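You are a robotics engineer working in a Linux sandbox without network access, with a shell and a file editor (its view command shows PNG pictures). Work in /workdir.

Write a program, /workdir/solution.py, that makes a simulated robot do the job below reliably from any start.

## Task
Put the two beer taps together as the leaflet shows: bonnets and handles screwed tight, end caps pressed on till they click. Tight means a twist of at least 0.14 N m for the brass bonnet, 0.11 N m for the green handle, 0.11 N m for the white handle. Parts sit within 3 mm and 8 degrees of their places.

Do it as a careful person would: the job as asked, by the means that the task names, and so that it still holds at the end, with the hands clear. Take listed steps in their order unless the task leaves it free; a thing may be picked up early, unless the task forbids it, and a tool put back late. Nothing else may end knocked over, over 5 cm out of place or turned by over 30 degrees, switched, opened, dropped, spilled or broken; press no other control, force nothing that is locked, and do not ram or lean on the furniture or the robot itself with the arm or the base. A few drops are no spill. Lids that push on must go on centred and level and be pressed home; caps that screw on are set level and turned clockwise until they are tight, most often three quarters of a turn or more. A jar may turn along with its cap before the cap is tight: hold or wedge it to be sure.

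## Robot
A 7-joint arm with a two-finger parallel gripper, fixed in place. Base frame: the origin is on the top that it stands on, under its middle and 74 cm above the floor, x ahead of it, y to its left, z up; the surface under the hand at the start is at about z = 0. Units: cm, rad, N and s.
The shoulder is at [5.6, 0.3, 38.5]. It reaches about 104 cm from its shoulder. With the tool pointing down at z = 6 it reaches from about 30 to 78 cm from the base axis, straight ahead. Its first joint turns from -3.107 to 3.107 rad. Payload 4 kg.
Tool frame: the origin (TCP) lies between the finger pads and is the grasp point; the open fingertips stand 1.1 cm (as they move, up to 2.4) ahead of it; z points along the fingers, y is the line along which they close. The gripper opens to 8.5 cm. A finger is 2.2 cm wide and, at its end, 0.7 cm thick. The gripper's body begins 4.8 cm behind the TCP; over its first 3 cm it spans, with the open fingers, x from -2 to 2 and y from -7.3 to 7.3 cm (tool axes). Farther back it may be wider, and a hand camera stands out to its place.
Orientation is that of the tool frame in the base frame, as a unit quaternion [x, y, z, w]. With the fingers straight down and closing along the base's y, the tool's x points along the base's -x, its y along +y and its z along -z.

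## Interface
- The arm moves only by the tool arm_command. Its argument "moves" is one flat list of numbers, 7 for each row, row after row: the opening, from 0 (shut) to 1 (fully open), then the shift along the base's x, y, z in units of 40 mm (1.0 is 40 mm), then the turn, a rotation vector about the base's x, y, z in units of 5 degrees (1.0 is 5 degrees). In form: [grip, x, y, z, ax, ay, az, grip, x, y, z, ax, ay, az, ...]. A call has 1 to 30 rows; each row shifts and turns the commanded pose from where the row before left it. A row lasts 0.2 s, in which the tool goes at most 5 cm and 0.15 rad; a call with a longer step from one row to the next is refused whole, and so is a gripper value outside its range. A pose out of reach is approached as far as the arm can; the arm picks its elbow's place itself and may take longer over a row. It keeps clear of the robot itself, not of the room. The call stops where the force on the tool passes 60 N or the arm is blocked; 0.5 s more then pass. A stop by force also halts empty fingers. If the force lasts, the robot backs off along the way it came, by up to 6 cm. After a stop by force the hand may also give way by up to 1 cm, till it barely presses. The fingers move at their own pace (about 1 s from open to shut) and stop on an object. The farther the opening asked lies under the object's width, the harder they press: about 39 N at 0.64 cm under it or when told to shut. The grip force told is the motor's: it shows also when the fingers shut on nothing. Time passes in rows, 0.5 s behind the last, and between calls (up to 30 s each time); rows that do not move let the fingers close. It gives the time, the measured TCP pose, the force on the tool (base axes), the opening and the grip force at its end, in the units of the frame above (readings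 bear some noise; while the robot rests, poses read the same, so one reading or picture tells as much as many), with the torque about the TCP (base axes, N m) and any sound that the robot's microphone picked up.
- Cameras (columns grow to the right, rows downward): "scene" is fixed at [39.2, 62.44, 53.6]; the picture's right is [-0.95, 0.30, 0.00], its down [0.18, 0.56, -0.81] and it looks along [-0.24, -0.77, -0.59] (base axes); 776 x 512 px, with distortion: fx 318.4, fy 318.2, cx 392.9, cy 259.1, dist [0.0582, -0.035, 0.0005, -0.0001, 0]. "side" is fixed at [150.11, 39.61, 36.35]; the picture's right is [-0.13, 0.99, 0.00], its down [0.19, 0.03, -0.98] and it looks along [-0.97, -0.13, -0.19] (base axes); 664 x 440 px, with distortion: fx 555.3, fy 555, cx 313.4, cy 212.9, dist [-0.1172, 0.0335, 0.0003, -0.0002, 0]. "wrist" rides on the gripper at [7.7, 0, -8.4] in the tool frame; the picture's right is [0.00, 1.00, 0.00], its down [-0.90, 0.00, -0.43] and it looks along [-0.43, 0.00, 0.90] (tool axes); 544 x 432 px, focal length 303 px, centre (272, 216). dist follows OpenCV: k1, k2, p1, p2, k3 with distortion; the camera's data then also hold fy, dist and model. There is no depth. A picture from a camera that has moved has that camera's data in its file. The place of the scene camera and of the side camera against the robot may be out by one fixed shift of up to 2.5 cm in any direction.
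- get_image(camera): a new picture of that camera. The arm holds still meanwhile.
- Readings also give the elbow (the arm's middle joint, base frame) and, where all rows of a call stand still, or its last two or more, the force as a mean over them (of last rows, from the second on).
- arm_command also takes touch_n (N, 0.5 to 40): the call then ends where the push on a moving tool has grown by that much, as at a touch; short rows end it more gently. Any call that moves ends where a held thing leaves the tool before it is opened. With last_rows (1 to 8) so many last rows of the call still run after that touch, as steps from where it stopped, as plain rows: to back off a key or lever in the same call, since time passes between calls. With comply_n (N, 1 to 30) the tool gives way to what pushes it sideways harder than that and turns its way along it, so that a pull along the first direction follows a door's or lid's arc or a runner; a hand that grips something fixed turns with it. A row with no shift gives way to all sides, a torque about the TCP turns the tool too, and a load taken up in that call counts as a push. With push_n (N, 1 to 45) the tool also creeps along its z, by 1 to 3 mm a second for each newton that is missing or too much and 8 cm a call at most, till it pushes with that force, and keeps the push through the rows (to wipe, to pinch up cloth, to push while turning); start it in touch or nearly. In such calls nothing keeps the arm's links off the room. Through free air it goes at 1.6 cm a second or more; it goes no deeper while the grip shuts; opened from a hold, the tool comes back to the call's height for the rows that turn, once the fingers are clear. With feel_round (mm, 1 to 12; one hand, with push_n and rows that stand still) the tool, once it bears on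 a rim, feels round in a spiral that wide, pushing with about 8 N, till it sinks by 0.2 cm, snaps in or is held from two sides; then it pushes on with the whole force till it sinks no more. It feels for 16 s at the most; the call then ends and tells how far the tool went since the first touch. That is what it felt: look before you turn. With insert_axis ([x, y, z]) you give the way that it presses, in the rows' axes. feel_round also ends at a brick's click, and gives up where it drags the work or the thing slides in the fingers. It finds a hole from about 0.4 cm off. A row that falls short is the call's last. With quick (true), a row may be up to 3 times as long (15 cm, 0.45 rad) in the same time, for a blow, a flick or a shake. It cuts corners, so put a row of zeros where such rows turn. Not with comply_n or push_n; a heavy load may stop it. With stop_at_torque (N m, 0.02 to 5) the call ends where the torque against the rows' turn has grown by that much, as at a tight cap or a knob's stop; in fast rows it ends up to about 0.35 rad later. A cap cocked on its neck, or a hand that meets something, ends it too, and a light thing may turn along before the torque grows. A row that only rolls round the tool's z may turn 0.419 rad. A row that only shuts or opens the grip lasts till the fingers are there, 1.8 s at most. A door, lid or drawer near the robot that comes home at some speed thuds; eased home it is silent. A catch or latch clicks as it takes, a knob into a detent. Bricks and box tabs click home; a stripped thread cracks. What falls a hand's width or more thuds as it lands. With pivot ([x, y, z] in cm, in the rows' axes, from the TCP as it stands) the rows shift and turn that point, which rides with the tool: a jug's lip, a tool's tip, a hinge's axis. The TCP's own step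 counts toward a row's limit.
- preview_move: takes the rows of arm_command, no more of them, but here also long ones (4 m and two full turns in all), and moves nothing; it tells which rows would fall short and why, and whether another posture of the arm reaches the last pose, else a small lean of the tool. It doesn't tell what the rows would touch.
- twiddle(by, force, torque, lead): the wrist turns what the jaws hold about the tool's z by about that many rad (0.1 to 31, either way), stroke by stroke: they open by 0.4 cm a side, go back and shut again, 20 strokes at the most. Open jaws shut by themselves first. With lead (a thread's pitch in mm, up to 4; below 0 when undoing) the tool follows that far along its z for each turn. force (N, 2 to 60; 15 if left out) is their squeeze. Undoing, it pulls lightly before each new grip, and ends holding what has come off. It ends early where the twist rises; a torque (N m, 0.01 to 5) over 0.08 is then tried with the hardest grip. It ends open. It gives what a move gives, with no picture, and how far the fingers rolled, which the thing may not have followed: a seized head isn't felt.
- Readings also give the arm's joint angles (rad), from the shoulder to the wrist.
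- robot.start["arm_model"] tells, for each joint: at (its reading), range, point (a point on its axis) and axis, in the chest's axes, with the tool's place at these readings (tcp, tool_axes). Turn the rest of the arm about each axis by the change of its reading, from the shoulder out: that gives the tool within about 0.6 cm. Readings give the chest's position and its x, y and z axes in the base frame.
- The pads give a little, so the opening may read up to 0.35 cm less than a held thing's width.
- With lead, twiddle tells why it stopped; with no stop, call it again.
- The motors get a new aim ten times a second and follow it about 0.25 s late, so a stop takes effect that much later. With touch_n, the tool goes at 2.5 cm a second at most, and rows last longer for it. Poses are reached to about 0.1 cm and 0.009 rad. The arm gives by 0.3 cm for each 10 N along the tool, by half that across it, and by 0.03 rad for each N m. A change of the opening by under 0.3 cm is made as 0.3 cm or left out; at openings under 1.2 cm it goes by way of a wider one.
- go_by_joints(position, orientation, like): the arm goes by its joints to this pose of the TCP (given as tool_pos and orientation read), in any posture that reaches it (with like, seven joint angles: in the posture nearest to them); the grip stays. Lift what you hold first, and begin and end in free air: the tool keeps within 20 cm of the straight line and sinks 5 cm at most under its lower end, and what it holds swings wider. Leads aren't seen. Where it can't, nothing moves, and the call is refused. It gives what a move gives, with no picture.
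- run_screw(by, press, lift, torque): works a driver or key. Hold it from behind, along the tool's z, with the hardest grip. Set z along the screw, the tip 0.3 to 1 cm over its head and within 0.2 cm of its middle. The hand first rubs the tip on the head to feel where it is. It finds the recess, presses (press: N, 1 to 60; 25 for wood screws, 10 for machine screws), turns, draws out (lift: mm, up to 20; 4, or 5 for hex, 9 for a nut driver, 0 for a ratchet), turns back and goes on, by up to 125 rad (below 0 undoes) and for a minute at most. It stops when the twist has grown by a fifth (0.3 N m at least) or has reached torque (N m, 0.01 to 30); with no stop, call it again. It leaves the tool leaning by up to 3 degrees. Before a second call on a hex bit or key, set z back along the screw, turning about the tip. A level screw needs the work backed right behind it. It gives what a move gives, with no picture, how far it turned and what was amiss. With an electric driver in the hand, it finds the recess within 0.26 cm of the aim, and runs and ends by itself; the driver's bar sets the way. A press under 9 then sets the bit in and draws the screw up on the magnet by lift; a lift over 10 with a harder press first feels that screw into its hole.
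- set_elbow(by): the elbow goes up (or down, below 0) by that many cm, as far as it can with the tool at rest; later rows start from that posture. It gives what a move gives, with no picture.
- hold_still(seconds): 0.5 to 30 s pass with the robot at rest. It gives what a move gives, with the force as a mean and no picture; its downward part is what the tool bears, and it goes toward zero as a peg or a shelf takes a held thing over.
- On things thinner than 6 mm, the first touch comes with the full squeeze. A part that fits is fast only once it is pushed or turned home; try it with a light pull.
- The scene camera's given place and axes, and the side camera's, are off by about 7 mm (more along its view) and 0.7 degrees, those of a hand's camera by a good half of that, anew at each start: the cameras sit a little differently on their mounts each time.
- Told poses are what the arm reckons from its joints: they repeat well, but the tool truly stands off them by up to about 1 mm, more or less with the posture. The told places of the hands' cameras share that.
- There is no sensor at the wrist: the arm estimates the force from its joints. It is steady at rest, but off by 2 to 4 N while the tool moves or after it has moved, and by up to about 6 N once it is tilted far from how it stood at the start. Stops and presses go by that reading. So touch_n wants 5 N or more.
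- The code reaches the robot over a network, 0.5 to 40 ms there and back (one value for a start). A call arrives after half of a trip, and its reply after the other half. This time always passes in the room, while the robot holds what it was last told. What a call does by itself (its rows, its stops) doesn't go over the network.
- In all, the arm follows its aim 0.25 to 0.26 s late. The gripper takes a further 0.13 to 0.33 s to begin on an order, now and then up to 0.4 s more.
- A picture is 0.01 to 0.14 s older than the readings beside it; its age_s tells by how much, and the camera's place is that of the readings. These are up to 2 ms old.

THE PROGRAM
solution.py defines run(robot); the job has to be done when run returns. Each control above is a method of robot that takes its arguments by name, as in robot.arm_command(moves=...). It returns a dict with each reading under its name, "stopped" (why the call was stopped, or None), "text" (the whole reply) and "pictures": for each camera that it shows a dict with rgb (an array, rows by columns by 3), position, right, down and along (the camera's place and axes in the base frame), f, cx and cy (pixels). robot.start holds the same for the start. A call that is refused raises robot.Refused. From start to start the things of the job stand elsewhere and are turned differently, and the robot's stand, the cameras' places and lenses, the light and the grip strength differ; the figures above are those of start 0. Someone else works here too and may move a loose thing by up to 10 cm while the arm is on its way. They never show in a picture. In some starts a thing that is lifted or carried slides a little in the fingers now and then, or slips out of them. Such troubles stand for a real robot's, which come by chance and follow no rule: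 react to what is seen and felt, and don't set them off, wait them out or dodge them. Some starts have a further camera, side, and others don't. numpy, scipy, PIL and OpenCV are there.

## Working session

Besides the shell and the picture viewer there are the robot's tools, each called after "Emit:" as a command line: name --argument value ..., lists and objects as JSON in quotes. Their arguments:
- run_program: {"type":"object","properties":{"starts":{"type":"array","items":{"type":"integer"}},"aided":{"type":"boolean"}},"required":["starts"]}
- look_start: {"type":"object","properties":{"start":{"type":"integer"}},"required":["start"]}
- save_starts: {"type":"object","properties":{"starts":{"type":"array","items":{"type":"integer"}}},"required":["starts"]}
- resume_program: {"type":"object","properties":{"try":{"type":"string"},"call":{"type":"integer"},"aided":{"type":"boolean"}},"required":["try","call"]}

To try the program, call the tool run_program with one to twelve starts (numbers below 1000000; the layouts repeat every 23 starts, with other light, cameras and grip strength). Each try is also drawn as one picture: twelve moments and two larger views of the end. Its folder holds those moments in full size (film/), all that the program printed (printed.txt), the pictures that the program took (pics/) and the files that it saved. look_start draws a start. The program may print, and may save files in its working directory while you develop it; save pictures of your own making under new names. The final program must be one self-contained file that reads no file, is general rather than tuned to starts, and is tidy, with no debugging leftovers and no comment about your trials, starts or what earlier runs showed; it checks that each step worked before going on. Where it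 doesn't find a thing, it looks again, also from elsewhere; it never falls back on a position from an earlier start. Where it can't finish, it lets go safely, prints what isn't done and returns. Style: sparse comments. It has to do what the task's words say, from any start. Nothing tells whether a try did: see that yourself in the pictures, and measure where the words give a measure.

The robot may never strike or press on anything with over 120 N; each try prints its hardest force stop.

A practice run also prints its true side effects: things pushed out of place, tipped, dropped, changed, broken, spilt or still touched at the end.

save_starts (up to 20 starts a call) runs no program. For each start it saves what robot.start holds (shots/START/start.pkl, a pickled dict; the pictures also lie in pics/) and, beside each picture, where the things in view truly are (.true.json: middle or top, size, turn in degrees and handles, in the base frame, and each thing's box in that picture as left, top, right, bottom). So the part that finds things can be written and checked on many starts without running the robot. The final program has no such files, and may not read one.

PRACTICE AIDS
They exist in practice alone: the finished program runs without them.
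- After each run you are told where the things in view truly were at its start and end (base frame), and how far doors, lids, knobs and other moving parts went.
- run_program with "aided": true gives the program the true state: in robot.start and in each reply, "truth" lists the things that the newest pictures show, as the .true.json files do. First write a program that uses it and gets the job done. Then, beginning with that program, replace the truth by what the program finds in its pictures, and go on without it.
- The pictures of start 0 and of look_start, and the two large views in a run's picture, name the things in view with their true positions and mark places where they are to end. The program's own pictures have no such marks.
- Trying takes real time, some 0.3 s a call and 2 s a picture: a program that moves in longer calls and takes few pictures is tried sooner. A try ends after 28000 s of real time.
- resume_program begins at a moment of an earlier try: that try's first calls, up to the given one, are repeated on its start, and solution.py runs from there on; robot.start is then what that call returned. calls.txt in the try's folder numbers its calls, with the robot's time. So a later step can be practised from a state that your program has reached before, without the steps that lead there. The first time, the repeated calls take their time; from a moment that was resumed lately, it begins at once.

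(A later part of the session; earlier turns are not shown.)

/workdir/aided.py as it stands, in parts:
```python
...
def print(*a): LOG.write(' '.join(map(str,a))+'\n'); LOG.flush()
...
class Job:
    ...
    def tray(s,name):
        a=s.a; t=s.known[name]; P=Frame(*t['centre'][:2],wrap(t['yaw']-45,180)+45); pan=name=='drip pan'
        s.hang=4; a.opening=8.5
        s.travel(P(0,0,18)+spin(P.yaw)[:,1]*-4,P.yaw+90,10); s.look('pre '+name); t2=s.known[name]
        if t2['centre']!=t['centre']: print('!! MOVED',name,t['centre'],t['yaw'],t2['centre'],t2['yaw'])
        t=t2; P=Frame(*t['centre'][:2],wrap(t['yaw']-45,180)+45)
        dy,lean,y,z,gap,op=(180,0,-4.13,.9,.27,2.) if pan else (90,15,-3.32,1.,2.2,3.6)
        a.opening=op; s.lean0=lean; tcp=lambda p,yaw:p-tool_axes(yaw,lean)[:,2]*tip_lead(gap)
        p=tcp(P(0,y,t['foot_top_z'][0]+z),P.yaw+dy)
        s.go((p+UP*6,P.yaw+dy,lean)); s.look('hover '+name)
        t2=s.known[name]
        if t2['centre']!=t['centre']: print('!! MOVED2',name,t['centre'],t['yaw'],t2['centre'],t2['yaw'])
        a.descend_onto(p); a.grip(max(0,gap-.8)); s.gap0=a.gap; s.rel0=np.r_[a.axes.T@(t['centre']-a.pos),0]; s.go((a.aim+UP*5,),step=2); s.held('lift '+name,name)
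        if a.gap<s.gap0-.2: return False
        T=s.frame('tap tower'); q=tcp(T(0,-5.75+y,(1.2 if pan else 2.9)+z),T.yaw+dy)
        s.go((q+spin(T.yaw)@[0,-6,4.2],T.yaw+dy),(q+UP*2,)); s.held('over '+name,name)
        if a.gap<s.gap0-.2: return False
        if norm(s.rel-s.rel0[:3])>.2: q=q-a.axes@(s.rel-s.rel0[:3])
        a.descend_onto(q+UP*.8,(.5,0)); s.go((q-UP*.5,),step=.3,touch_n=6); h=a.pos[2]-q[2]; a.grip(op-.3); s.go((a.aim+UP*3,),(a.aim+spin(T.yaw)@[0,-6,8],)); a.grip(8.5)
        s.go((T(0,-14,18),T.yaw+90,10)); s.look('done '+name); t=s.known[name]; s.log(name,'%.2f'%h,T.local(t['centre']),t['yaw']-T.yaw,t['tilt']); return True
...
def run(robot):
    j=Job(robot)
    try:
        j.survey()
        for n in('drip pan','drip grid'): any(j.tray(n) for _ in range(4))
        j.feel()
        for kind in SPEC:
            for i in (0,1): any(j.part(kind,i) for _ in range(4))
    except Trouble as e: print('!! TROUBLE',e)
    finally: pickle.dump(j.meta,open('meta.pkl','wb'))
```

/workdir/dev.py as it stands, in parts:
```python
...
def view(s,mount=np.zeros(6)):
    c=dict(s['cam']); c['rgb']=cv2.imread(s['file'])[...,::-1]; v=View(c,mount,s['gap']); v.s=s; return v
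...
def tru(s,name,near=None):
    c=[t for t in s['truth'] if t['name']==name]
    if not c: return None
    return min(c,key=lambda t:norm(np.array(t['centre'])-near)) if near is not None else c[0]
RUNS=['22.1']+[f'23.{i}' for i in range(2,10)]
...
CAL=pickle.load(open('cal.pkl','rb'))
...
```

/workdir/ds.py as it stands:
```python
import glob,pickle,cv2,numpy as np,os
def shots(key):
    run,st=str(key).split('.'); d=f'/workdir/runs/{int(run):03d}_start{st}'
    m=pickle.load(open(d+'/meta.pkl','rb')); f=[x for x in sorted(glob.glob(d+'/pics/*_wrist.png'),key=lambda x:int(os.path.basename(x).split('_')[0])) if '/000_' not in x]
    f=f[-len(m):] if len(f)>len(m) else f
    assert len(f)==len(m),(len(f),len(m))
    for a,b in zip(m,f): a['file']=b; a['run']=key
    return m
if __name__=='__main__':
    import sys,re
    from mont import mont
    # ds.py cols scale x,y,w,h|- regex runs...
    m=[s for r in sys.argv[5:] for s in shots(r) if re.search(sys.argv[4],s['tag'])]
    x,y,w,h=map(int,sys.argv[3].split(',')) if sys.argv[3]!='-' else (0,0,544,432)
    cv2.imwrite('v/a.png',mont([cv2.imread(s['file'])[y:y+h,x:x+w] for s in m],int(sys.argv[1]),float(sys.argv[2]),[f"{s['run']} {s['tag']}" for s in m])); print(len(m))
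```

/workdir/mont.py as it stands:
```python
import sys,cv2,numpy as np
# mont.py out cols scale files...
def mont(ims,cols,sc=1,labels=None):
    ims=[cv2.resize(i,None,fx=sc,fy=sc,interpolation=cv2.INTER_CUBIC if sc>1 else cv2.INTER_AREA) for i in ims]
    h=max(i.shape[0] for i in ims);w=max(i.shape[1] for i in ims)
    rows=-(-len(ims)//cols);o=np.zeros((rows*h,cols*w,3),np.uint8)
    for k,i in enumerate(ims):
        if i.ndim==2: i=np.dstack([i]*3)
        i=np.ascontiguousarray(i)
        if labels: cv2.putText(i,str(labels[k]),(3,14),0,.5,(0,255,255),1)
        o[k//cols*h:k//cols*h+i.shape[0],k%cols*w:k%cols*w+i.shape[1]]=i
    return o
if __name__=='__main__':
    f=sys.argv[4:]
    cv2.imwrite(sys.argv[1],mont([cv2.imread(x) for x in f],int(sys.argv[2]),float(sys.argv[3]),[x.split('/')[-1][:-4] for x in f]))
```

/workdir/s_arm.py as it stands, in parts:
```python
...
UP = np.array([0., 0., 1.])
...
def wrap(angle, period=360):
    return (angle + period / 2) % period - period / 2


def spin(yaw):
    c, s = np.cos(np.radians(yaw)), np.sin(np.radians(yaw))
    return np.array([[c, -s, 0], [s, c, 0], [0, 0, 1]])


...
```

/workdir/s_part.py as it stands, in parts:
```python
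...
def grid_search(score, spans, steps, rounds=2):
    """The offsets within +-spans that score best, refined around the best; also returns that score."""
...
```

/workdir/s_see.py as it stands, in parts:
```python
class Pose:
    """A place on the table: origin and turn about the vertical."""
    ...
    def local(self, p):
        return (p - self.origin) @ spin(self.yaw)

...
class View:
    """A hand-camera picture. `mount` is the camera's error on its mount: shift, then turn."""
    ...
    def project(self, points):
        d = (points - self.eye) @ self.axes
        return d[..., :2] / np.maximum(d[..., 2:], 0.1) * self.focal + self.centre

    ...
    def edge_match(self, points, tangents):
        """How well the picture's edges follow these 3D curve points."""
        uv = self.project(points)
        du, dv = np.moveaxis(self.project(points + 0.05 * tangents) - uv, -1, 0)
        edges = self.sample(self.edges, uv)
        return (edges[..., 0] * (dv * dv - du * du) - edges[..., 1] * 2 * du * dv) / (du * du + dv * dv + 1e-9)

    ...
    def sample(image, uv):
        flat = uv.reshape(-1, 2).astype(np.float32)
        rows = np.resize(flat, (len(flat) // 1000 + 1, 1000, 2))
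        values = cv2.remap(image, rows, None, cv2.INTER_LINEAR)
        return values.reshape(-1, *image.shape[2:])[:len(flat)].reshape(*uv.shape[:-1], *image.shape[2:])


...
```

View /workdir/v/a.png

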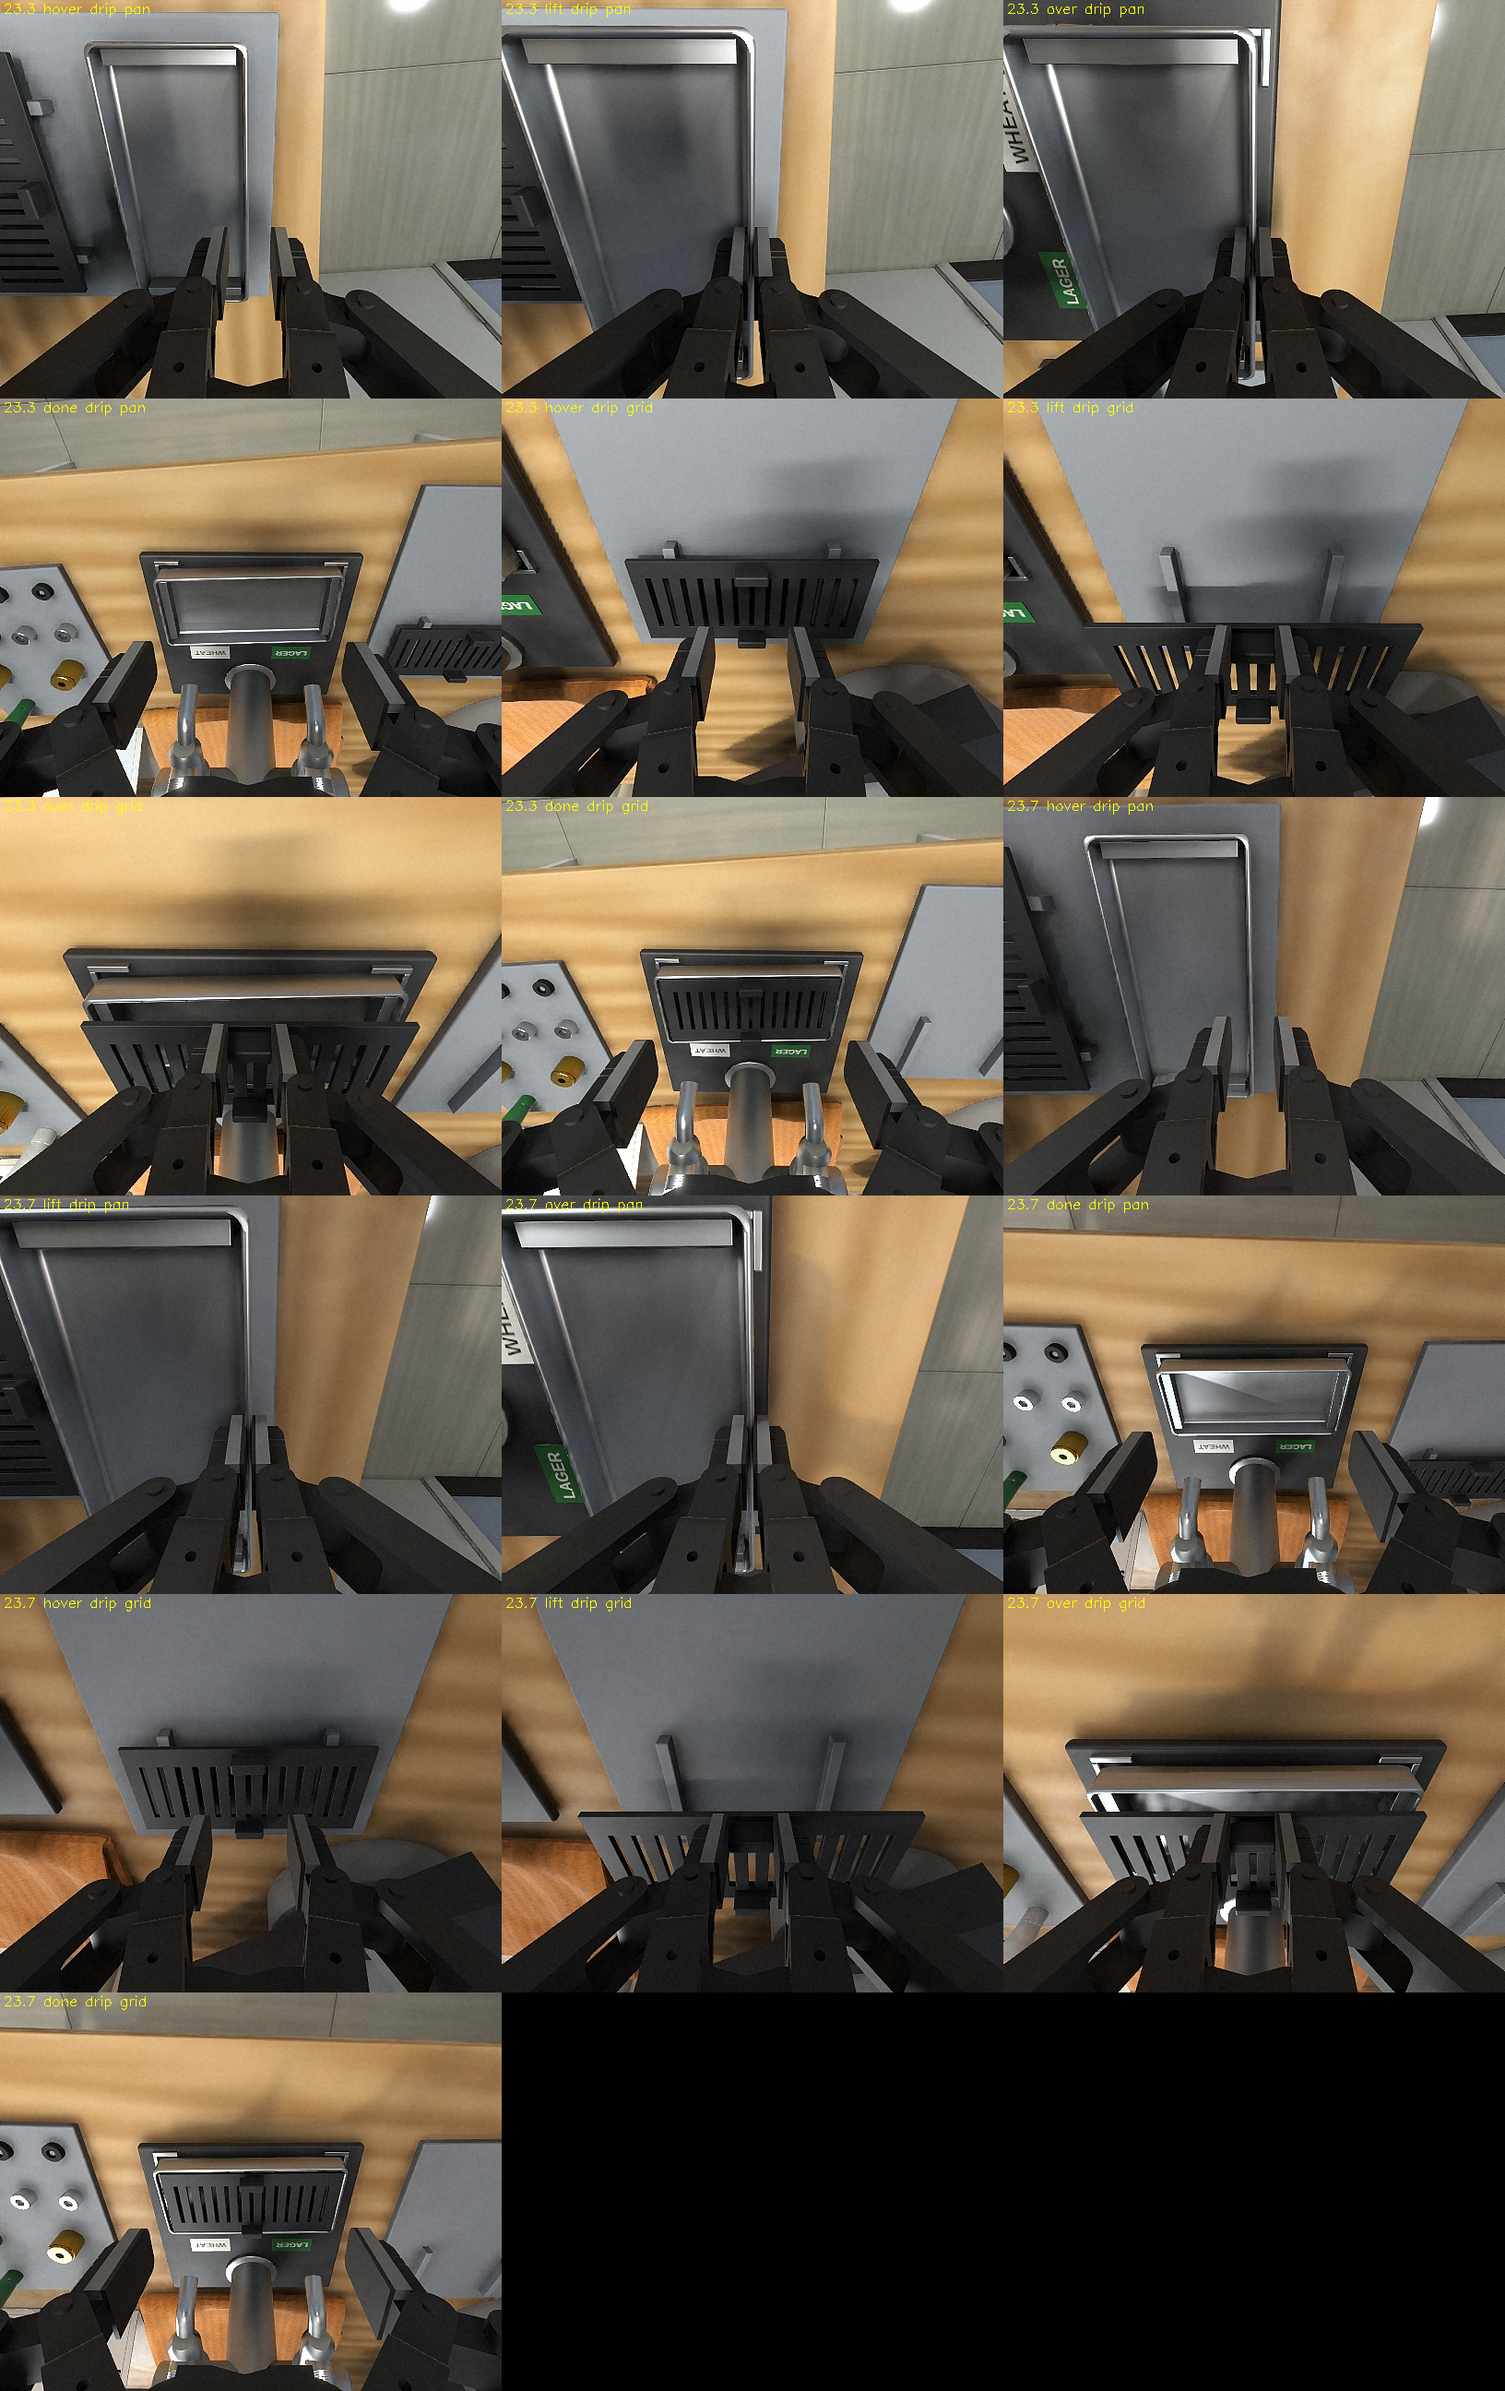

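```bash
cd /workdir && cat > t5.py <<'EOF'
from dev import *
ims=[]
def rect(r,tag,name,z):
    s=[s for s in shots(r) if s['tag']==tag][0]; v=view(s,CAL[r][1]); t=tru(s,name); P=Pose(*t['centre'][:2],wrap(t['yaw']-45,180)+45)
    x,y=np.meshgrid(np.arange(-10,10,.025),np.arange(5,-5,-.025)); pts=P(np.stack([x,y,0*x+z+t['foot_top_z'][0]],-1))
    im=View.sample(cv2.imread(s['file']),v.project(pts)); im=np.ascontiguousarray((255*(im/255.)**.6).astype(np.uint8))
    for k in range(-10,10): cv2.line(im,(400+40*k,0),(400+40*k,12),(0,0,255)); cv2.line(im,(400+40*k,195),(400+40*k,205),(0,0,255)); cv2.line(im,(0,200+40*k),(12,200+40*k),(0,0,255)); cv2.line(im,(395,200+40*k),(405,200+40*k),(0,0,255))
    cv2.putText(im,f'{r} {tag} z{z}',(20,30),0,.6,(0,255,255)); ims.append(im)
for r in('23.3','23.7'):
    rect(r,'pre drip grid','drip grid',.4); rect(r,'hover drip grid','drip grid',.4); rect(r,'pre drip pan','drip pan',2.2); rect(r,'hover drip pan','drip pan',1.7)
cv2.imwrite('v/a.png',mont(ims,2))
EOF
python3 t5.py
```

```text
(no output)
```

View /workdir/v/a.png

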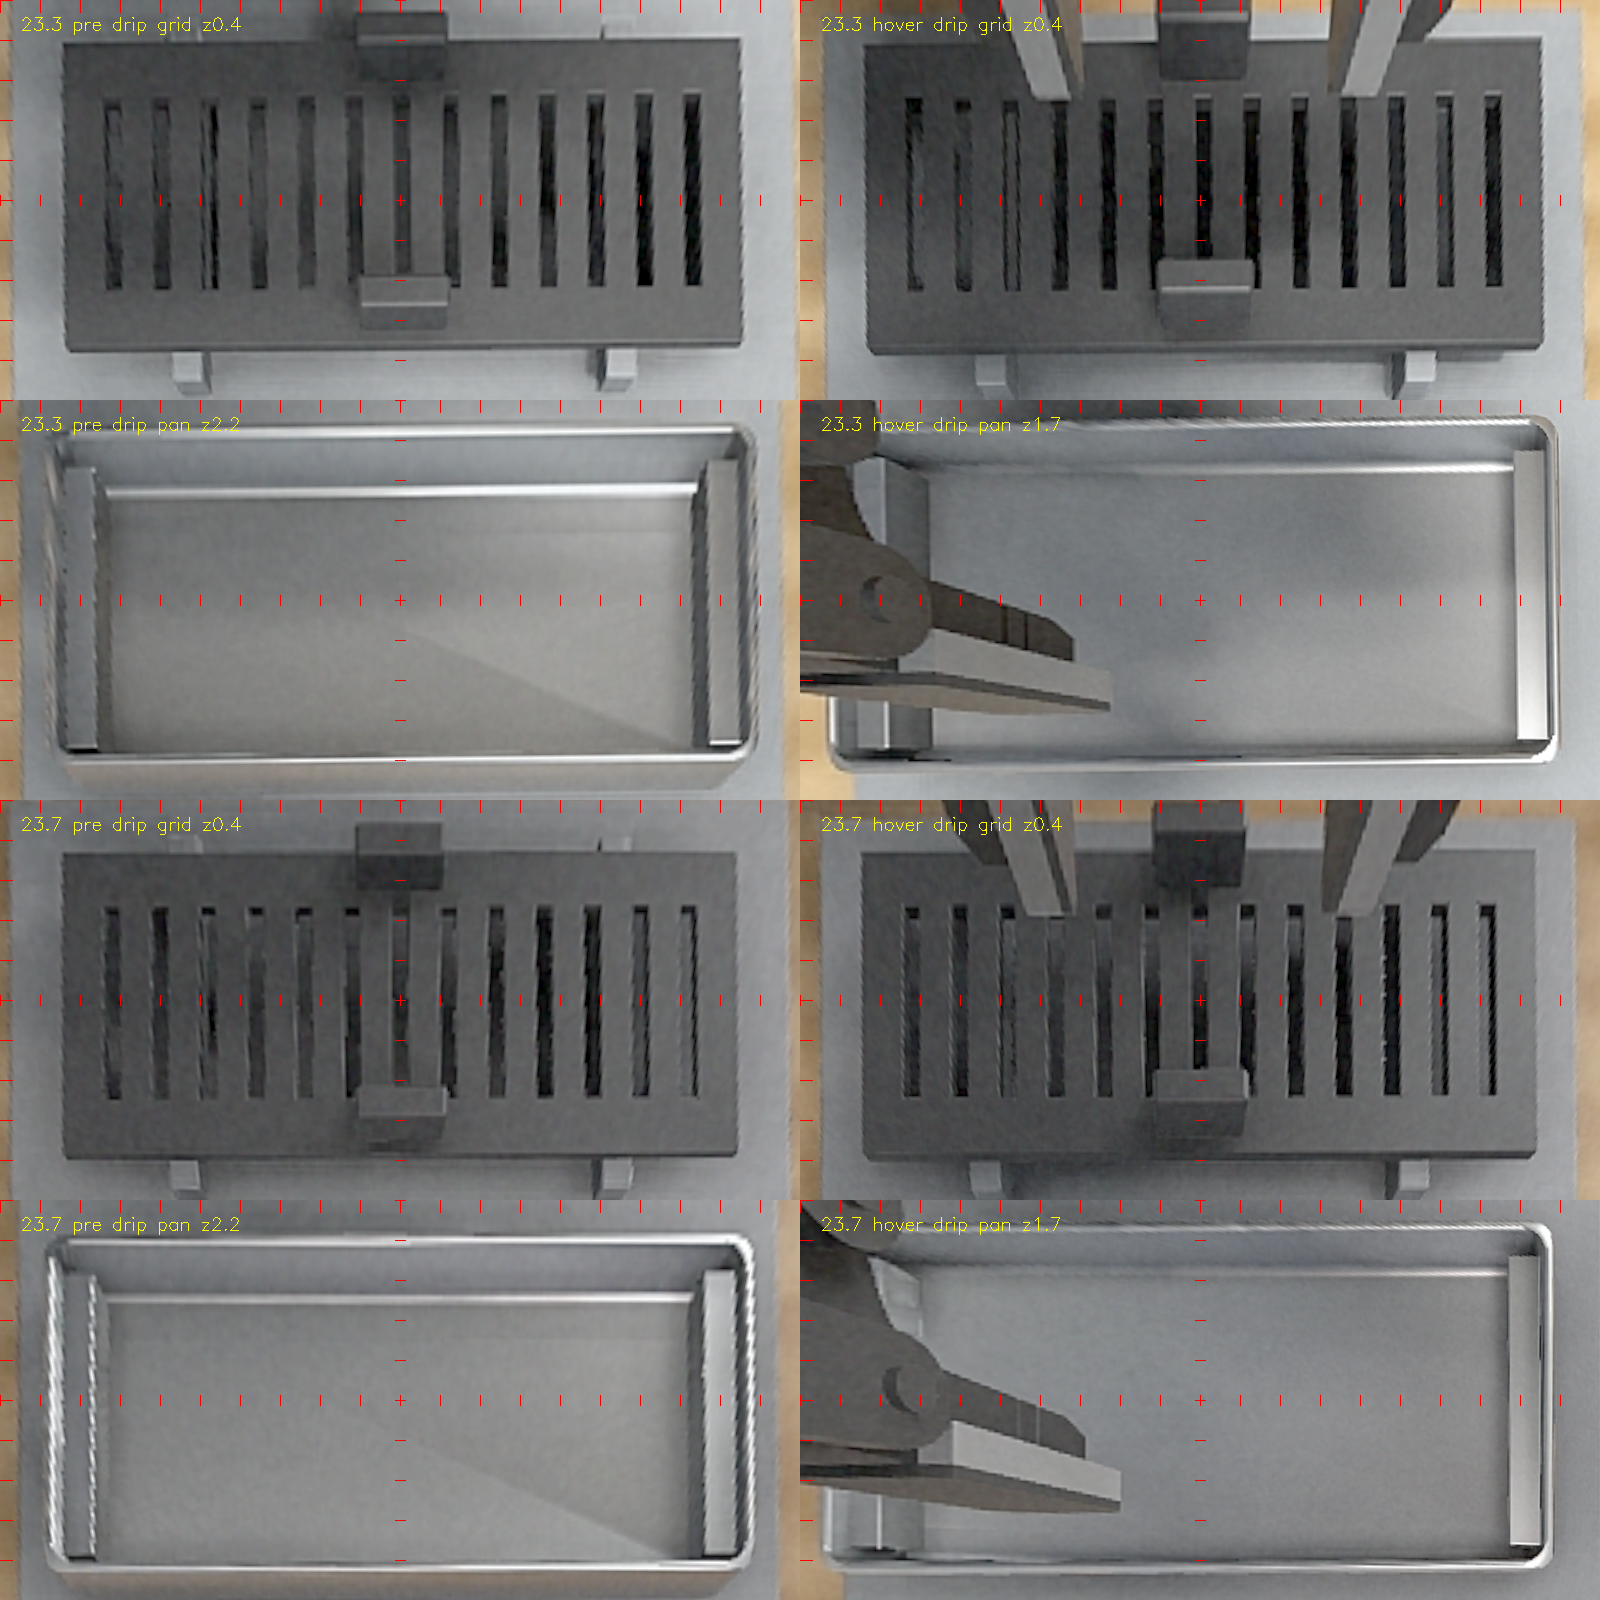

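```bash
cd /workdir && cat >> s_part.py <<'EOF'


def rectangle(x, y, z, width, depth, spacing, corner=0.):
    """Points and tangents along the sides of a level rectangle."""
    rows = []
    for along, length, across in ((np.array([1., 0, 0]), width, depth), (np.array([0., 1, 0]), depth, width)):
        n = int(length / spacing) + 1
        for t in (np.arange(n) + 0.5) / n - 0.5:
            for side in (-0.5, 0.5):
                rows.append([*([x, y, z] + along * t * (length - 2 * corner) + np.cross(UP, along) * side * across),
                             *along])
    return rows


PAN_WIRE = np.array(rectangle(0, 0, 2.15, 17.8, 8.5, 0.4, 0.5) + rectangle(0, 0, 2.15, 17.25, 7.95, 0.4, 0.4)
                    + rectangle(-8.2, 0, 1.7, 0.8, 7.2, 0.4) + rectangle(8.2, 0, 1.7, 0.8, 7.2, 0.4))
GRID_WIRE = np.array(rectangle(0, 0, 0.4, 16.9, 7.6, 0.25)
                     + [row for i in range(-6, 7) for row in rectangle(1.2 * i, 0, 0.4, 0.4, 4.8, 1)]
                     + rectangle(0, -3.35, 1.8, 2.2, 0.7, 0.25) + rectangle(0, 3.35, 1.8, 2.2, 0.7, 0.25))


def fit_wire(views, wire, foot, axes, spans, steps):
    """Shift and turn the wire model (own axes: x, y, z, then turns about them) until it fits the pictures."""
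    def placed(trials):
        return foot + trials[:, :3] @ axes.T, axes @ Rotation.from_rotvec(trials[:, 3:], degrees=True).as_matrix()

    def score(trials):
        feet, turns = placed(trials)
        points = feet[:, None] + wire[:, :3] @ turns.transpose(0, 2, 1)
        tangents = wire[:, 3:] @ turns.transpose(0, 2, 1)
        total = count = 0
        for view in views:
            seen = view.sample(view.clear, view.project(points))
            total, count = total + (view.edge_match(points, tangents) * seen).sum(1), count + seen.sum(1)
        return total / (count + 0.05 * len(wire))

    best, strength = grid_search(score, spans, steps)
    feet, turns = placed(best[None])
    return feet[0], turns[0], strength
EOF
cat > t6.py <<'EOF'
from dev import *
ims=[]
for r in RUNS:
    m=shots(r); mount=CAL[r][1]; T=Pose(*CAL[r][0]['tap tower']); D=Pose(*CAL[r][0]['drip tray board'])
    for s in m:
        g=re.match(r'(pre|hover|lift|over|done) (drip \w+)',s['tag'])
        if not g: continue
        v=view(s,mount); t=tru(s,g[2]); pan=g[2]=='drip pan'; W=PAN_WIRE if pan else GRID_WIRE
        ax=spin(wrap(t['yaw']-45,180)+45); f=np.array(t['centre'])-UP*(1.1 if pan else .9); t0=time.time()
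        if g[1] in('pre','hover'): sp=[1.5,1.5,0,0,0,4]
        elif g[1]=='done': sp=[.6,.6,.6,4,0,1]
        else: sp=[1.2,0,1.2,0,0,0] if pan else [0,1.2,1.2,0,0,0]
        f2,a2,sc=fit_wire([v],W,f,ax,sp,[.15,.15,.2,2,1,1])
        rv=Rotation.from_matrix(ax.T@a2).as_rotvec(degrees=True)
        print(r,s['tag'].ljust(16),(f2-f)@ax,rv,'%.2f'%sc,'tilt',t['tilt'],'%.1fs'%(time.time()-t0),(T if g[1] in('done','over') else D).local(f2))
EOF
python3 t6.py | sort -k2,4 -s
```

```text
22.1 done drip grid   [-0.08 -0.    0.  ] [-0.22 -0.    0.56] 1.17 tilt 0 1.9s [-0.06 -6.15  1.2 ]
23.2 done drip grid   [ 0.   -0.08 -0.09] [ 2.22 -0.    0.56] 1.98 tilt 0 1.9s [ 0.09 -5.73  2.81]
23.3 done drip grid   [0.13 0.03 0.11] [ 2.89 -0.    1.56] 1.95 tilt 2 2.1s [ 0.15 -5.94  3.31]
23.4 done drip grid   [-0.   -0.42 -0.13] [-0.89  0.    0.33] 1.45 tilt 4 2.0s [ 0.03 -6.04  3.07]
23.5 done drip grid   [-0.12 -0.73  0.04] [-3.56 -0.    0.56] 1.58 tilt 4 1.9s [-0.01 -6.21  3.24]
23.6 done drip grid   [-0.02 -0.17  0.  ] [2.   0.   0.67] 1.95 tilt 2 2.0s [ 0.05 -5.91  3.2 ]
23.7 done drip grid   [ 0.03 -0.2   0.2 ] [-2.   -0.    0.33] 2.11 tilt 3 2.0s [ 0.02 -5.79  3.3 ]
23.8 done drip grid   [ 0.12 -0.17  0.09] [1.33 0.   0.33] 1.86 tilt 0 1.9s [-0.14 -5.93  2.99]
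23.9 done drip grid   [ 0.02 -0.02  0.02] [ 2.44 -0.    0.33] 1.94 tilt 0 2.0s [-0.01 -5.76  2.92]
22.1 done drip pan    [ 0.32 -0.52  0.29] [-0.44 -0.   -0.44] 1.00 tilt 0 1.8s [-31.46  -5.77   1.29]
23.2 done drip pan    [ 0.    0.05 -0.16] [-0.44  0.    0.11] 2.04 tilt 0 1.7s [ 0.08 -5.74  1.04]
23.3 done drip pan    [0.07 0.13 0.02] [ 0.22 -0.    1.56] 1.98 tilt 2 1.7s [ 0.22 -5.83  1.52]
23.4 done drip pan    [ 0.   -0.07 -0.09] [-0.22 -0.   -0.11] 2.08 tilt 0 1.6s [ 0.16 -5.84  1.11]
23.5 done drip pan    [-0.05 -0.1  -0.04] [-0.22 -0.    0.44] 2.30 tilt 0 1.7s [ 0.04 -5.72  1.16]
23.6 done drip pan    [ 0.05 -0.05 -0.11] [-0.22  0.    1.56] 1.96 tilt 2 1.7s [ 0.19 -5.85  1.39]
23.7 done drip pan    [-0.17 -0.38  0.18] [-4.   -0.    0.22] 2.05 tilt 3 1.7s [-0.05 -6.12  1.68]
23.8 done drip pan    [ 0.12  0.18 -0.07] [ 1.78 -0.    0.67] 1.90 tilt 0 1.7s [-0.07 -5.66  1.13]
23.9 done drip pan    [ 0.13 -0.   -0.02] [ 0.44 -0.   -0.  ] 2.06 tilt 0 1.7s [ 0.02 -5.8   1.18]
22.1 hover drip grid  [ 0.02 -0.17  0.  ] [0.   0.   0.33] 1.53 tilt 0 0.2s [0.07 5.93 2.2 ]
23.2 hover drip grid  [-0.07  0.    0.  ] [0. 0. 0.] 1.41 tilt 0 0.2s [-0.07  6.02  2.2 ]
23.3 hover drip grid  [0.1  0.17 0.  ] [0.   0.   0.56] 1.75 tilt 0 0.2s [0.16 6.07 2.2 ]
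23.4 hover drip grid  [-0.05 -0.05  0.  ] [0.   0.   0.44] 1.50 tilt 0 0.2s [0.01 5.99 2.2 ]
23.5 hover drip grid  [-0.07 -0.02  0.  ] [ 0.    0.   -0.22] 1.64 tilt 0 0.2s [0.01 6.17 2.2 ]
23.6 hover drip grid  [-0.17 -0.12  0.  ] [0.   0.   0.56] 1.49 tilt 0 0.2s [-0.07  6.06  2.2 ]
23.7 hover drip grid  [-0.02 -0.02  0.  ] [0.   0.   0.22] 1.46 tilt 0 0.2s [0.07 6.11 2.2 ]
23.8 hover drip grid  [ 0.02 -0.25  0.  ] [0.   0.   0.33] 1.33 tilt 0 0.2s [-0.02  5.95  2.2 ]
23.9 hover drip grid  [0.07 0.07 0.  ] [0.   0.   0.11] 1.43 tilt 0 0.2s [0.01 6.18 2.2 ]
22.1 hover drip pan   [-0.02 -0.    0.  ] [0.   0.   0.44] 1.44 tilt 0 0.2s [-0.03 -6.44  1.  ]
23.2 hover drip pan   [-0.15 -0.1   0.  ] [ 0.    0.   -0.22] 1.34 tilt 0 0.2s [-0.2  -6.56  1.  ]
23.3 hover drip pan   [0.1  0.03 0.  ] [0. 0. 1.] 1.56 tilt 0 0.2s [ 0.15 -6.55  1.  ]
23.4 hover drip pan   [ 0.02 -0.1   0.  ] [0.   0.   0.56] 1.44 tilt 0 0.2s [ 0.03 -6.53  1.  ]
23.5 hover drip pan   [-0.07 -0.18  0.  ] [0. 0. 0.] 1.53 tilt 0 0.2s [-0.01 -6.43  1.  ]
23.6 hover drip pan   [-0.03 -0.1   0.  ] [0.   0.   0.56] 1.52 tilt 0 0.2s [-0.04 -6.44  1.  ]
23.7 hover drip pan   [-0.12 -0.07  0.  ] [0.   0.   0.22] 1.61 tilt 0 0.2s [-0.02 -6.47  1.  ]
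23.8 hover drip pan   [ 0.07 -0.05  0.  ] [0.   0.   0.22] 1.41 tilt 0 0.2s [-0.09 -6.39  1.  ]
23.9 hover drip pan   [-0.03  0.02  0.  ] [0.   0.   0.22] 1.55 tilt 0 0.2s [-0.08 -6.38  1.  ]
22.1 lift drip grid   [-0.   -0.15 -0.13] [0. 0. 0.] 1.30 tilt 0 0.0s [0.12 5.87 7.07]
23.2 lift drip grid   [ 0.   -0.28 -0.09] [0. 0. 0.] 1.30 tilt 0 0.0s [0.06 5.82 7.11]
23.3 lift drip grid   [ 0.   -0.17 -0.04] [0. 0. 0.] 1.25 tilt 0 0.0s [-0.02  5.8   7.26]
23.4 lift drip grid   [ 0.   -0.5   0.13] [0. 0. 0.] 1.19 tilt 0 0.0s [0.13 5.61 7.33]
23.5 lift drip grid   [-0.   -0.43  0.02] [0. 0. 0.] 1.19 tilt 0 0.0s [0.14 5.84 7.22]
23.6 lift drip grid   [ 0.   -0.3  -0.13] [0. 0. 0.] 1.06 tilt 0 0.0s [0.02 5.95 7.07]
23.7 lift drip grid   [-0.   -0.25 -0.04] [0. 0. 0.] 1.39 tilt 0 0.0s [0.08 5.87 7.26]
23.8 lift drip grid   [-0.   -0.25 -0.09] [0. 0. 0.] 1.28 tilt 0 0.0s [-0.11  5.88  7.11]
23.9 lift drip grid   [ 0.   -0.23 -0.04] [0. 0. 0.] 1.49 tilt 0 0.0s [-0.    5.79  7.26]
22.1 lift drip pan    [-0.03 -0.   -0.04] [0. 0. 0.] 1.52 tilt 0 0.0s [ 0.   -6.79  0.96]
23.2 lift drip pan    [-0.17  0.   -0.24] [0. 0. 0.] 1.56 tilt 1 0.0s [-0.14 -6.52  5.76]
23.3 lift drip pan    [ 0.    0.   -0.22] [0. 0. 0.] 1.24 tilt 1 0.0s [ 0.05 -6.58  5.88]
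23.4 lift drip pan    [ 0.    0.   -0.24] [0. 0. 0.] 1.54 tilt 0 0.0s [ 0.1  -6.49  5.86]
23.5 lift drip pan    [-0.08  0.    0.16] [0. 0. 0.] 1.32 tilt 0 0.0s [-0.03 -6.24  6.16]
23.6 lift drip pan    [-0.02 -0.   -0.13] [0. 0. 0.] 1.50 tilt 1 0.0s [-0.03 -6.49  5.87]
23.7 lift drip pan    [-0.03  0.   -0.13] [0. 0. 0.] 1.57 tilt 1 0.0s [ 0.06 -6.54  5.87]
23.8 lift drip pan    [ 0.08 -0.    0.2 ] [0. 0. 0.] 1.12 tilt 0 0.0s [-0.15 -6.4   6.2 ]
23.9 lift drip pan    [ 0.    0.   -0.22] [0. 0. 0.] 1.11 tilt 0 0.0s [-0.04 -6.4   5.78]
22.1 over drip grid   [ 0.   -0.22 -0.04] [0. 0. 0.] 1.13 tilt 0 0.0s [ 0.15 -6.08  4.86]
23.2 over drip grid   [ 0.   -0.23 -0.04] [0. 0. 0.] 0.96 tilt 0 0.0s [ 0.01 -5.95  4.86]
23.3 over drip grid   [-0.   -0.17  0.  ] [0. 0. 0.] 1.32 tilt 0 0.0s [ 0.01 -6.14  5.  ]
23.4 over drip grid   [ 0.   -0.35 -0.04] [0. 0. 0.] 1.13 tilt 0 0.0s [ 0.04 -5.98  4.96]
23.5 over drip grid   [ 0.    0.17 -0.09] [0. 0. 0.] 0.98 tilt 0 0.0s [ 0.19 -5.25  4.81]
23.6 over drip grid   [-0.   -0.33 -0.13] [0. 0. 0.] 0.89 tilt 0 0.0s [ 0.12 -6.    4.87]
23.7 over drip grid   [-0.   -0.27  0.  ] [0. 0. 0.] 1.47 tilt 0 0.0s [ 0.12 -6.    5.  ]
23.8 over drip grid   [-0.    0.27 -0.24] [0. 0. 0.] 0.87 tilt 0 0.0s [-0.27 -5.64  4.76]
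23.9 over drip grid   [ 0.   -0.25  0.04] [0. 0. 0.] 1.23 tilt 0 0.0s [ 0.03 -6.07  4.94]
22.1 over drip pan    [-1.4  -0.   -1.47] [0. 0. 0.] 0.00 tilt 0 0.0s [-33.22  -5.44  -0.47]
23.2 over drip pan    [-0.17  0.   -0.22] [0. 0. 0.] 1.57 tilt 1 0.0s [-0.01 -5.86  2.98]
23.3 over drip pan    [-0.03 -0.    0.18] [0. 0. 0.] 1.38 tilt 1 0.0s [ 0.06 -6.04  3.38]
23.4 over drip pan    [ 0.    0.   -0.44] [0. 0. 0.] 1.23 tilt 1 0.0s [ 0.16 -5.78  2.86]
23.5 over drip pan    [ 1.07 -0.   -0.2 ] [0. 0. 0.] 1.32 tilt 1 0.0s [ 1.28 -5.78  3.1 ]
23.6 over drip pan    [ 0.   0.  -0.2] [0. 0. 0.] 1.27 tilt 1 0.0s [ 0.06 -5.75  3.  ]
23.7 over drip pan    [1.03 0.   0.2 ] [0. 0. 0.] 1.34 tilt 1 0.0s [ 1.15 -5.88  3.4 ]
23.8 over drip pan    [ 1.05  0.   -0.07] [0. 0. 0.] 1.13 tilt 1 0.0s [ 0.8  -5.77  3.03]
23.9 over drip pan    [ 0.    0.   -0.22] [0. 0. 0.] 1.54 tilt 1 0.0s [-0.03 -5.74  2.98]
22.1 pre drip grid    [-0.02 -0.1   0.  ] [0.   0.   0.44] 1.53 tilt 0 0.2s [0.03 6.   2.2 ]
23.2 pre drip grid    [-0.05 -0.07  0.  ] [ 0.    0.   -0.22] 1.77 tilt 0 0.2s [-0.05  5.95  2.2 ]
23.3 pre drip grid    [0.07 0.08 0.  ] [0.   0.   0.44] 1.68 tilt 0 0.2s [0.13 5.98 2.2 ]
23.4 pre drip grid    [-0.03 -0.13  0.  ] [0.   0.   0.44] 1.58 tilt 0 0.2s [0.03 5.9  2.2 ]
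23.5 pre drip grid    [-0.05 -0.18  0.  ] [ 0.    0.   -0.22] 1.70 tilt 0 0.2s [0.03 6.01 2.2 ]
23.6 pre drip grid    [-0.13 -0.17  0.  ] [0.   0.   0.56] 1.61 tilt 0 0.2s [-0.04  6.01  2.2 ]
23.7 pre drip grid    [ 0.02 -0.13  0.  ] [0.   0.   0.22] 1.56 tilt 0 0.2s [0.1  5.99 2.2 ]
23.8 pre drip grid    [ 0.  -0.2  0. ] [0.   0.   0.33] 1.46 tilt 0 0.2s [-0.04  6.    2.2 ]
23.9 pre drip grid    [ 0.08 -0.1   0.  ] [0.   0.   0.11] 1.42 tilt 0 0.2s [0.03 6.01 2.2 ]
22.1 pre drip pan     [0.07 0.   0.  ] [0.   0.   0.33] 1.61 tilt 0 0.3s [ 0.05 -6.44  1.  ]
23.2 pre drip pan     [ 0.   -0.05  0.  ] [ 0.    0.   -0.11] 1.67 tilt 0 0.2s [-0.05 -6.51  1.  ]
23.3 pre drip pan     [0.05 0.15 0.  ] [0.   0.   0.33] 1.76 tilt 0 0.2s [ 0.1  -6.43  1.  ]
23.4 pre drip pan     [-0.   -0.08  0.  ] [0.   0.   0.44] 1.67 tilt 0 0.2s [ 0.02 -6.51  1.  ]
23.5 pre drip pan     [-0.02 -0.1   0.  ] [ 0.    0.   -0.11] 1.80 tilt 0 0.2s [ 0.04 -6.34  1.  ]
23.6 pre drip pan     [-0.07 -0.07  0.  ] [0.   0.   0.56] 1.70 tilt 0 0.2s [-0.08 -6.41  1.  ]
23.7 pre drip pan     [ 0.02 -0.07  0.  ] [0.   0.   0.33] 2.06 tilt 0 0.2s [ 0.12 -6.47  1.  ]
23.8 pre drip pan     [ 0.1  -0.07  0.  ] [0.   0.   0.11] 1.57 tilt 0 0.2s [-0.06 -6.41  1.  ]
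23.9 pre drip pan     [ 0.07 -0.02  0.  ] [0.   0.   0.33] 2.02 tilt 0 0.2s [ 0.02 -6.42  1.  ]
```

```bash
cd /workdir && cat runs/024_start*/log.txt | grep -v '^\[' | cut -c1-200
```

```text
1 rubber seal leg 3 t 3.9 d [ 4.33 -2.23 24.03] tilt 0 gap 1.76 1.04 [71.0, 21.6, 1.4] stopped in row 4: the held thing left th
1 white handle leg 5 t 6.4 d [0.1  0.02 0.32] tilt 0 gap 2.84 2.84 [48.6, 6.6, 28.7] 
skip rubber seal ([71.0, 21.5, 1.4], 0)
2 friction ring leg 6 t 8.4 d [-1.94 -1.32 24.4 ] tilt 90 gap 1.8 1.12 [62.8, 17.6, 0.9] stopped in row 4: the held thing left th
0 white handle leg 0 t 0.7 d [-0.05  0.1   2.04] tilt 2 gap 2.83 2.6 [55.6, 33.2, 5.1] 
0 white handle leg 1 t 1.2 d [0.18 0.29 2.43] tilt 1 gap 2.83 2.23 [55.9, 33.2, 5.1] stopped in row 1: the held thing left th
1 rubber seal leg 3 t 4.3 d [ 0.    0.06 -0.23] tilt 0 gap 1.71 1.71 [67.1, 18.5, 25.5] 
1 rubber seal leg 6 t 9.8 d [-0.05  0.   -0.46] tilt 0 gap 1.71 1.68 [56.5, 12.4, 25.9] 
1 steel collar leg 2 t 2.5 d [-0.14 -0.    0.64] tilt 2 gap 1.89 1.89 [63.0, 22.3, 13.1] 
1 steel collar leg 5 t 6.8 d [10.04 -3.33 23.28] tilt 111 gap 1.89 1.19 [54.0, 13.1, 2.4] stopped in row 3: the held thing left th
skip steel collar ([66.8, 25.9, 1.7], 0)
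```

```bash
cd /workdir && cat runs/023_start5/log.txt | cut -c1-220; grep -h -i "snap\|click" runs/02[0-3]*/calls.txt runs/01[6-9]*/printed.txt runs/02[0-1]*/printed.txt | head -12 | cut -c1-300; ls runs/023_start5; tail -5 runs/023_start5/calls.txt | cut -c1-300
```

```text
[-0.55, 0.152, -0.229, 1.719, 0.035, 1.274, -0.035] [ 39.86 -12.37  39.99] 159.96413105133524
52 drip pan 0.03 [ 0.01 -5.7   2.3 ] 0.0 0 gap 8.51 F [ 0.7  1.3 -1.2] el 65 q7 -0.9  
74 drip grid 0.01 [ 0.03 -5.56  4.1 ] 0.0 4 gap 8.51 F [ 0.4 -0.4 -1.2] el 65 q7 -0.8  
stem [45.69  6.29  0.  ] [-0.03  0.04  0.  ] 0.81
stem [51.89 14.12  0.  ] [ 0.02 -0.01  0.  ] 0.81
span 9.992618843517544 51.61720332194964 52.0
126 seal 0 lean 0 b 17.67 19.34 n (3, np.float64(0.04)) gap 3.04 F [-0.6  2.2  0.1] el 74 q7 0.2  
    -> (array([ 0.01,  0.11, 18.1 ]), 0)
158 seal 1 lean 0 b 17.64 19.37 n (3, np.float64(0.04)) gap 3.04 F [-0.2  1.5 -1.1] el 70 q7 0.2  
    -> (array([ 0.01,  0.08, 18.1 ]), 0)
186 ring 0 lean -3 b 18.45 20.12 n (0, np.float64(0.05)) gap 2.97 F [ 0.5  1.8 -2. ] el 74 q7 0.3  
    -> (array([ 0.01,  0.01, 18.9 ]), 0)
209   feel from 21.05 [-0.   -0.   18.46] gap 1.79 F [-0.3 -1.3  1.3] el 72 q7 0.2 stopped in row 6: it sank and bears again, or is h 
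216 ring 1 lean -11 b 18.46 20.02 n (0, np.float64(0.04)) gap 3.04 F [ 0.3  0.2 -1.4] el 71 q7 0.2  
    -> (array([ 0.01,  0.08, 18.9 ]), 0)
331 bonnet 0 lean 0 b 17.44 16.87 n 18.744999999999997 gap 4.49 F [ 1.1  0.7 -0.2] el 75 q7 -1.3 the twist at the wrist rose to the torque asked fo 
    -> (array([ 0.01,  0.01, 18.4 ]), 0)
449 bonnet 1 lean 0 b 17.45 17.04 n 18.832 gap 4.49 F [ 0.4  0.4 -0.9] el 72 q7 -1.4 the twist at the wrist rose to the torque asked fo 
    -> (array([ 0.01,  0.08, 18.4 ]), 0)
476   feel from 21.11 [-0.03 -0.12 19.75] gap 1.89 F [1.6 1.3 0.7] el 76 q7 0.7 stopped in row 6: it sank and bears again, or is h 
477 collar 0 lean 0 b 19.75 19.74 n 0 gap 3.08 F [ 1.2  0.8 -0.7] el 76 q7 0.7  
    -> (array([-0.09,  0.01, 20.5 ]), 0)
513   feel from 21.06 [-0.02 -0.01 19.74] gap 1.89 F [ 1.7 -3.5  7.1] el 73 q7 0.5  
514 collar 1 lean 0 b 19.74 19.73 n 0 gap 3.08 F [ 1.   1.2 -0.2] el 73 q7 0.5  
    -> (array([-0.09,  0.08, 20.5 ]), 0)
626 handle 0 lean 0 b 21.55 21.18 n 18.518 gap 4.23 F [ 1.6  1.7 -0.9] el 75 q7 -1.8 the twist at the wrist rose to the torque asked fo 
    -> (array([ 0.01,  0.01, 25.3 ]), 0)
740 handle 1 lean 0 b 21.56 21.15 n 18.413 gap 4.21 F [ 1.   0.1 -0.9] el 75 q7 -1.3 the twist at the wrist rose to the torque asked fo 
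    -> (array([ 0.01,  0.08, 25.3 ]), 0)
779   feel from 28.69 [ 0.02 -0.02 28.68] gap 2.97 F [-4.3  0.1  5.4] el 78 q7 0.7  
781 cap 0 lean 0 b 28.68 28.68 n 0 gap 4.16 F [ 1.6  1.1 -2. ] el 78 q7 0.7  
    -> (array([ 0.01,  0.01, 29.8 ]), 0)
!! GO [61.73 22.34 35.39] heard: thud stopped in row 12: the held thing left the tool; the commanded pose is now the measured one
!! LOST over cap1 d [-10.56 -10.97  31.38 161.18] [50.1, 26.5, 1.2] 14.0 162 2.99 2.32
[('blue end cap', [50.0, 26.4, 1.0], 173)]
[('blue end cap', [49.6, 26.0, 1.2], 160)]
!! TROUBLE dropped blue end cap
441 still p [45.89  8.94 31.25] e [-0.09 -0.06 -0.16] 2.0 F [-0.1 -0.1  2.9] gap 3.0 37.8 q7 1.1 el 75 the tool went since the first touch: [-0.09, -0.07, -0.13] heard: snap stopped in row 5: it sank and bears again, or is held from two sides; the commanded pose is now the measured one
heard: snap
calls.txt
film
film.png
log.txt
meta.pkl
pics
printed.txt
solution.py
299 792.6 s get_image
300 795.4 s arm_command
301 795.4 s get_image
302 795.4 s get_image
303 795.4 s get_image
```

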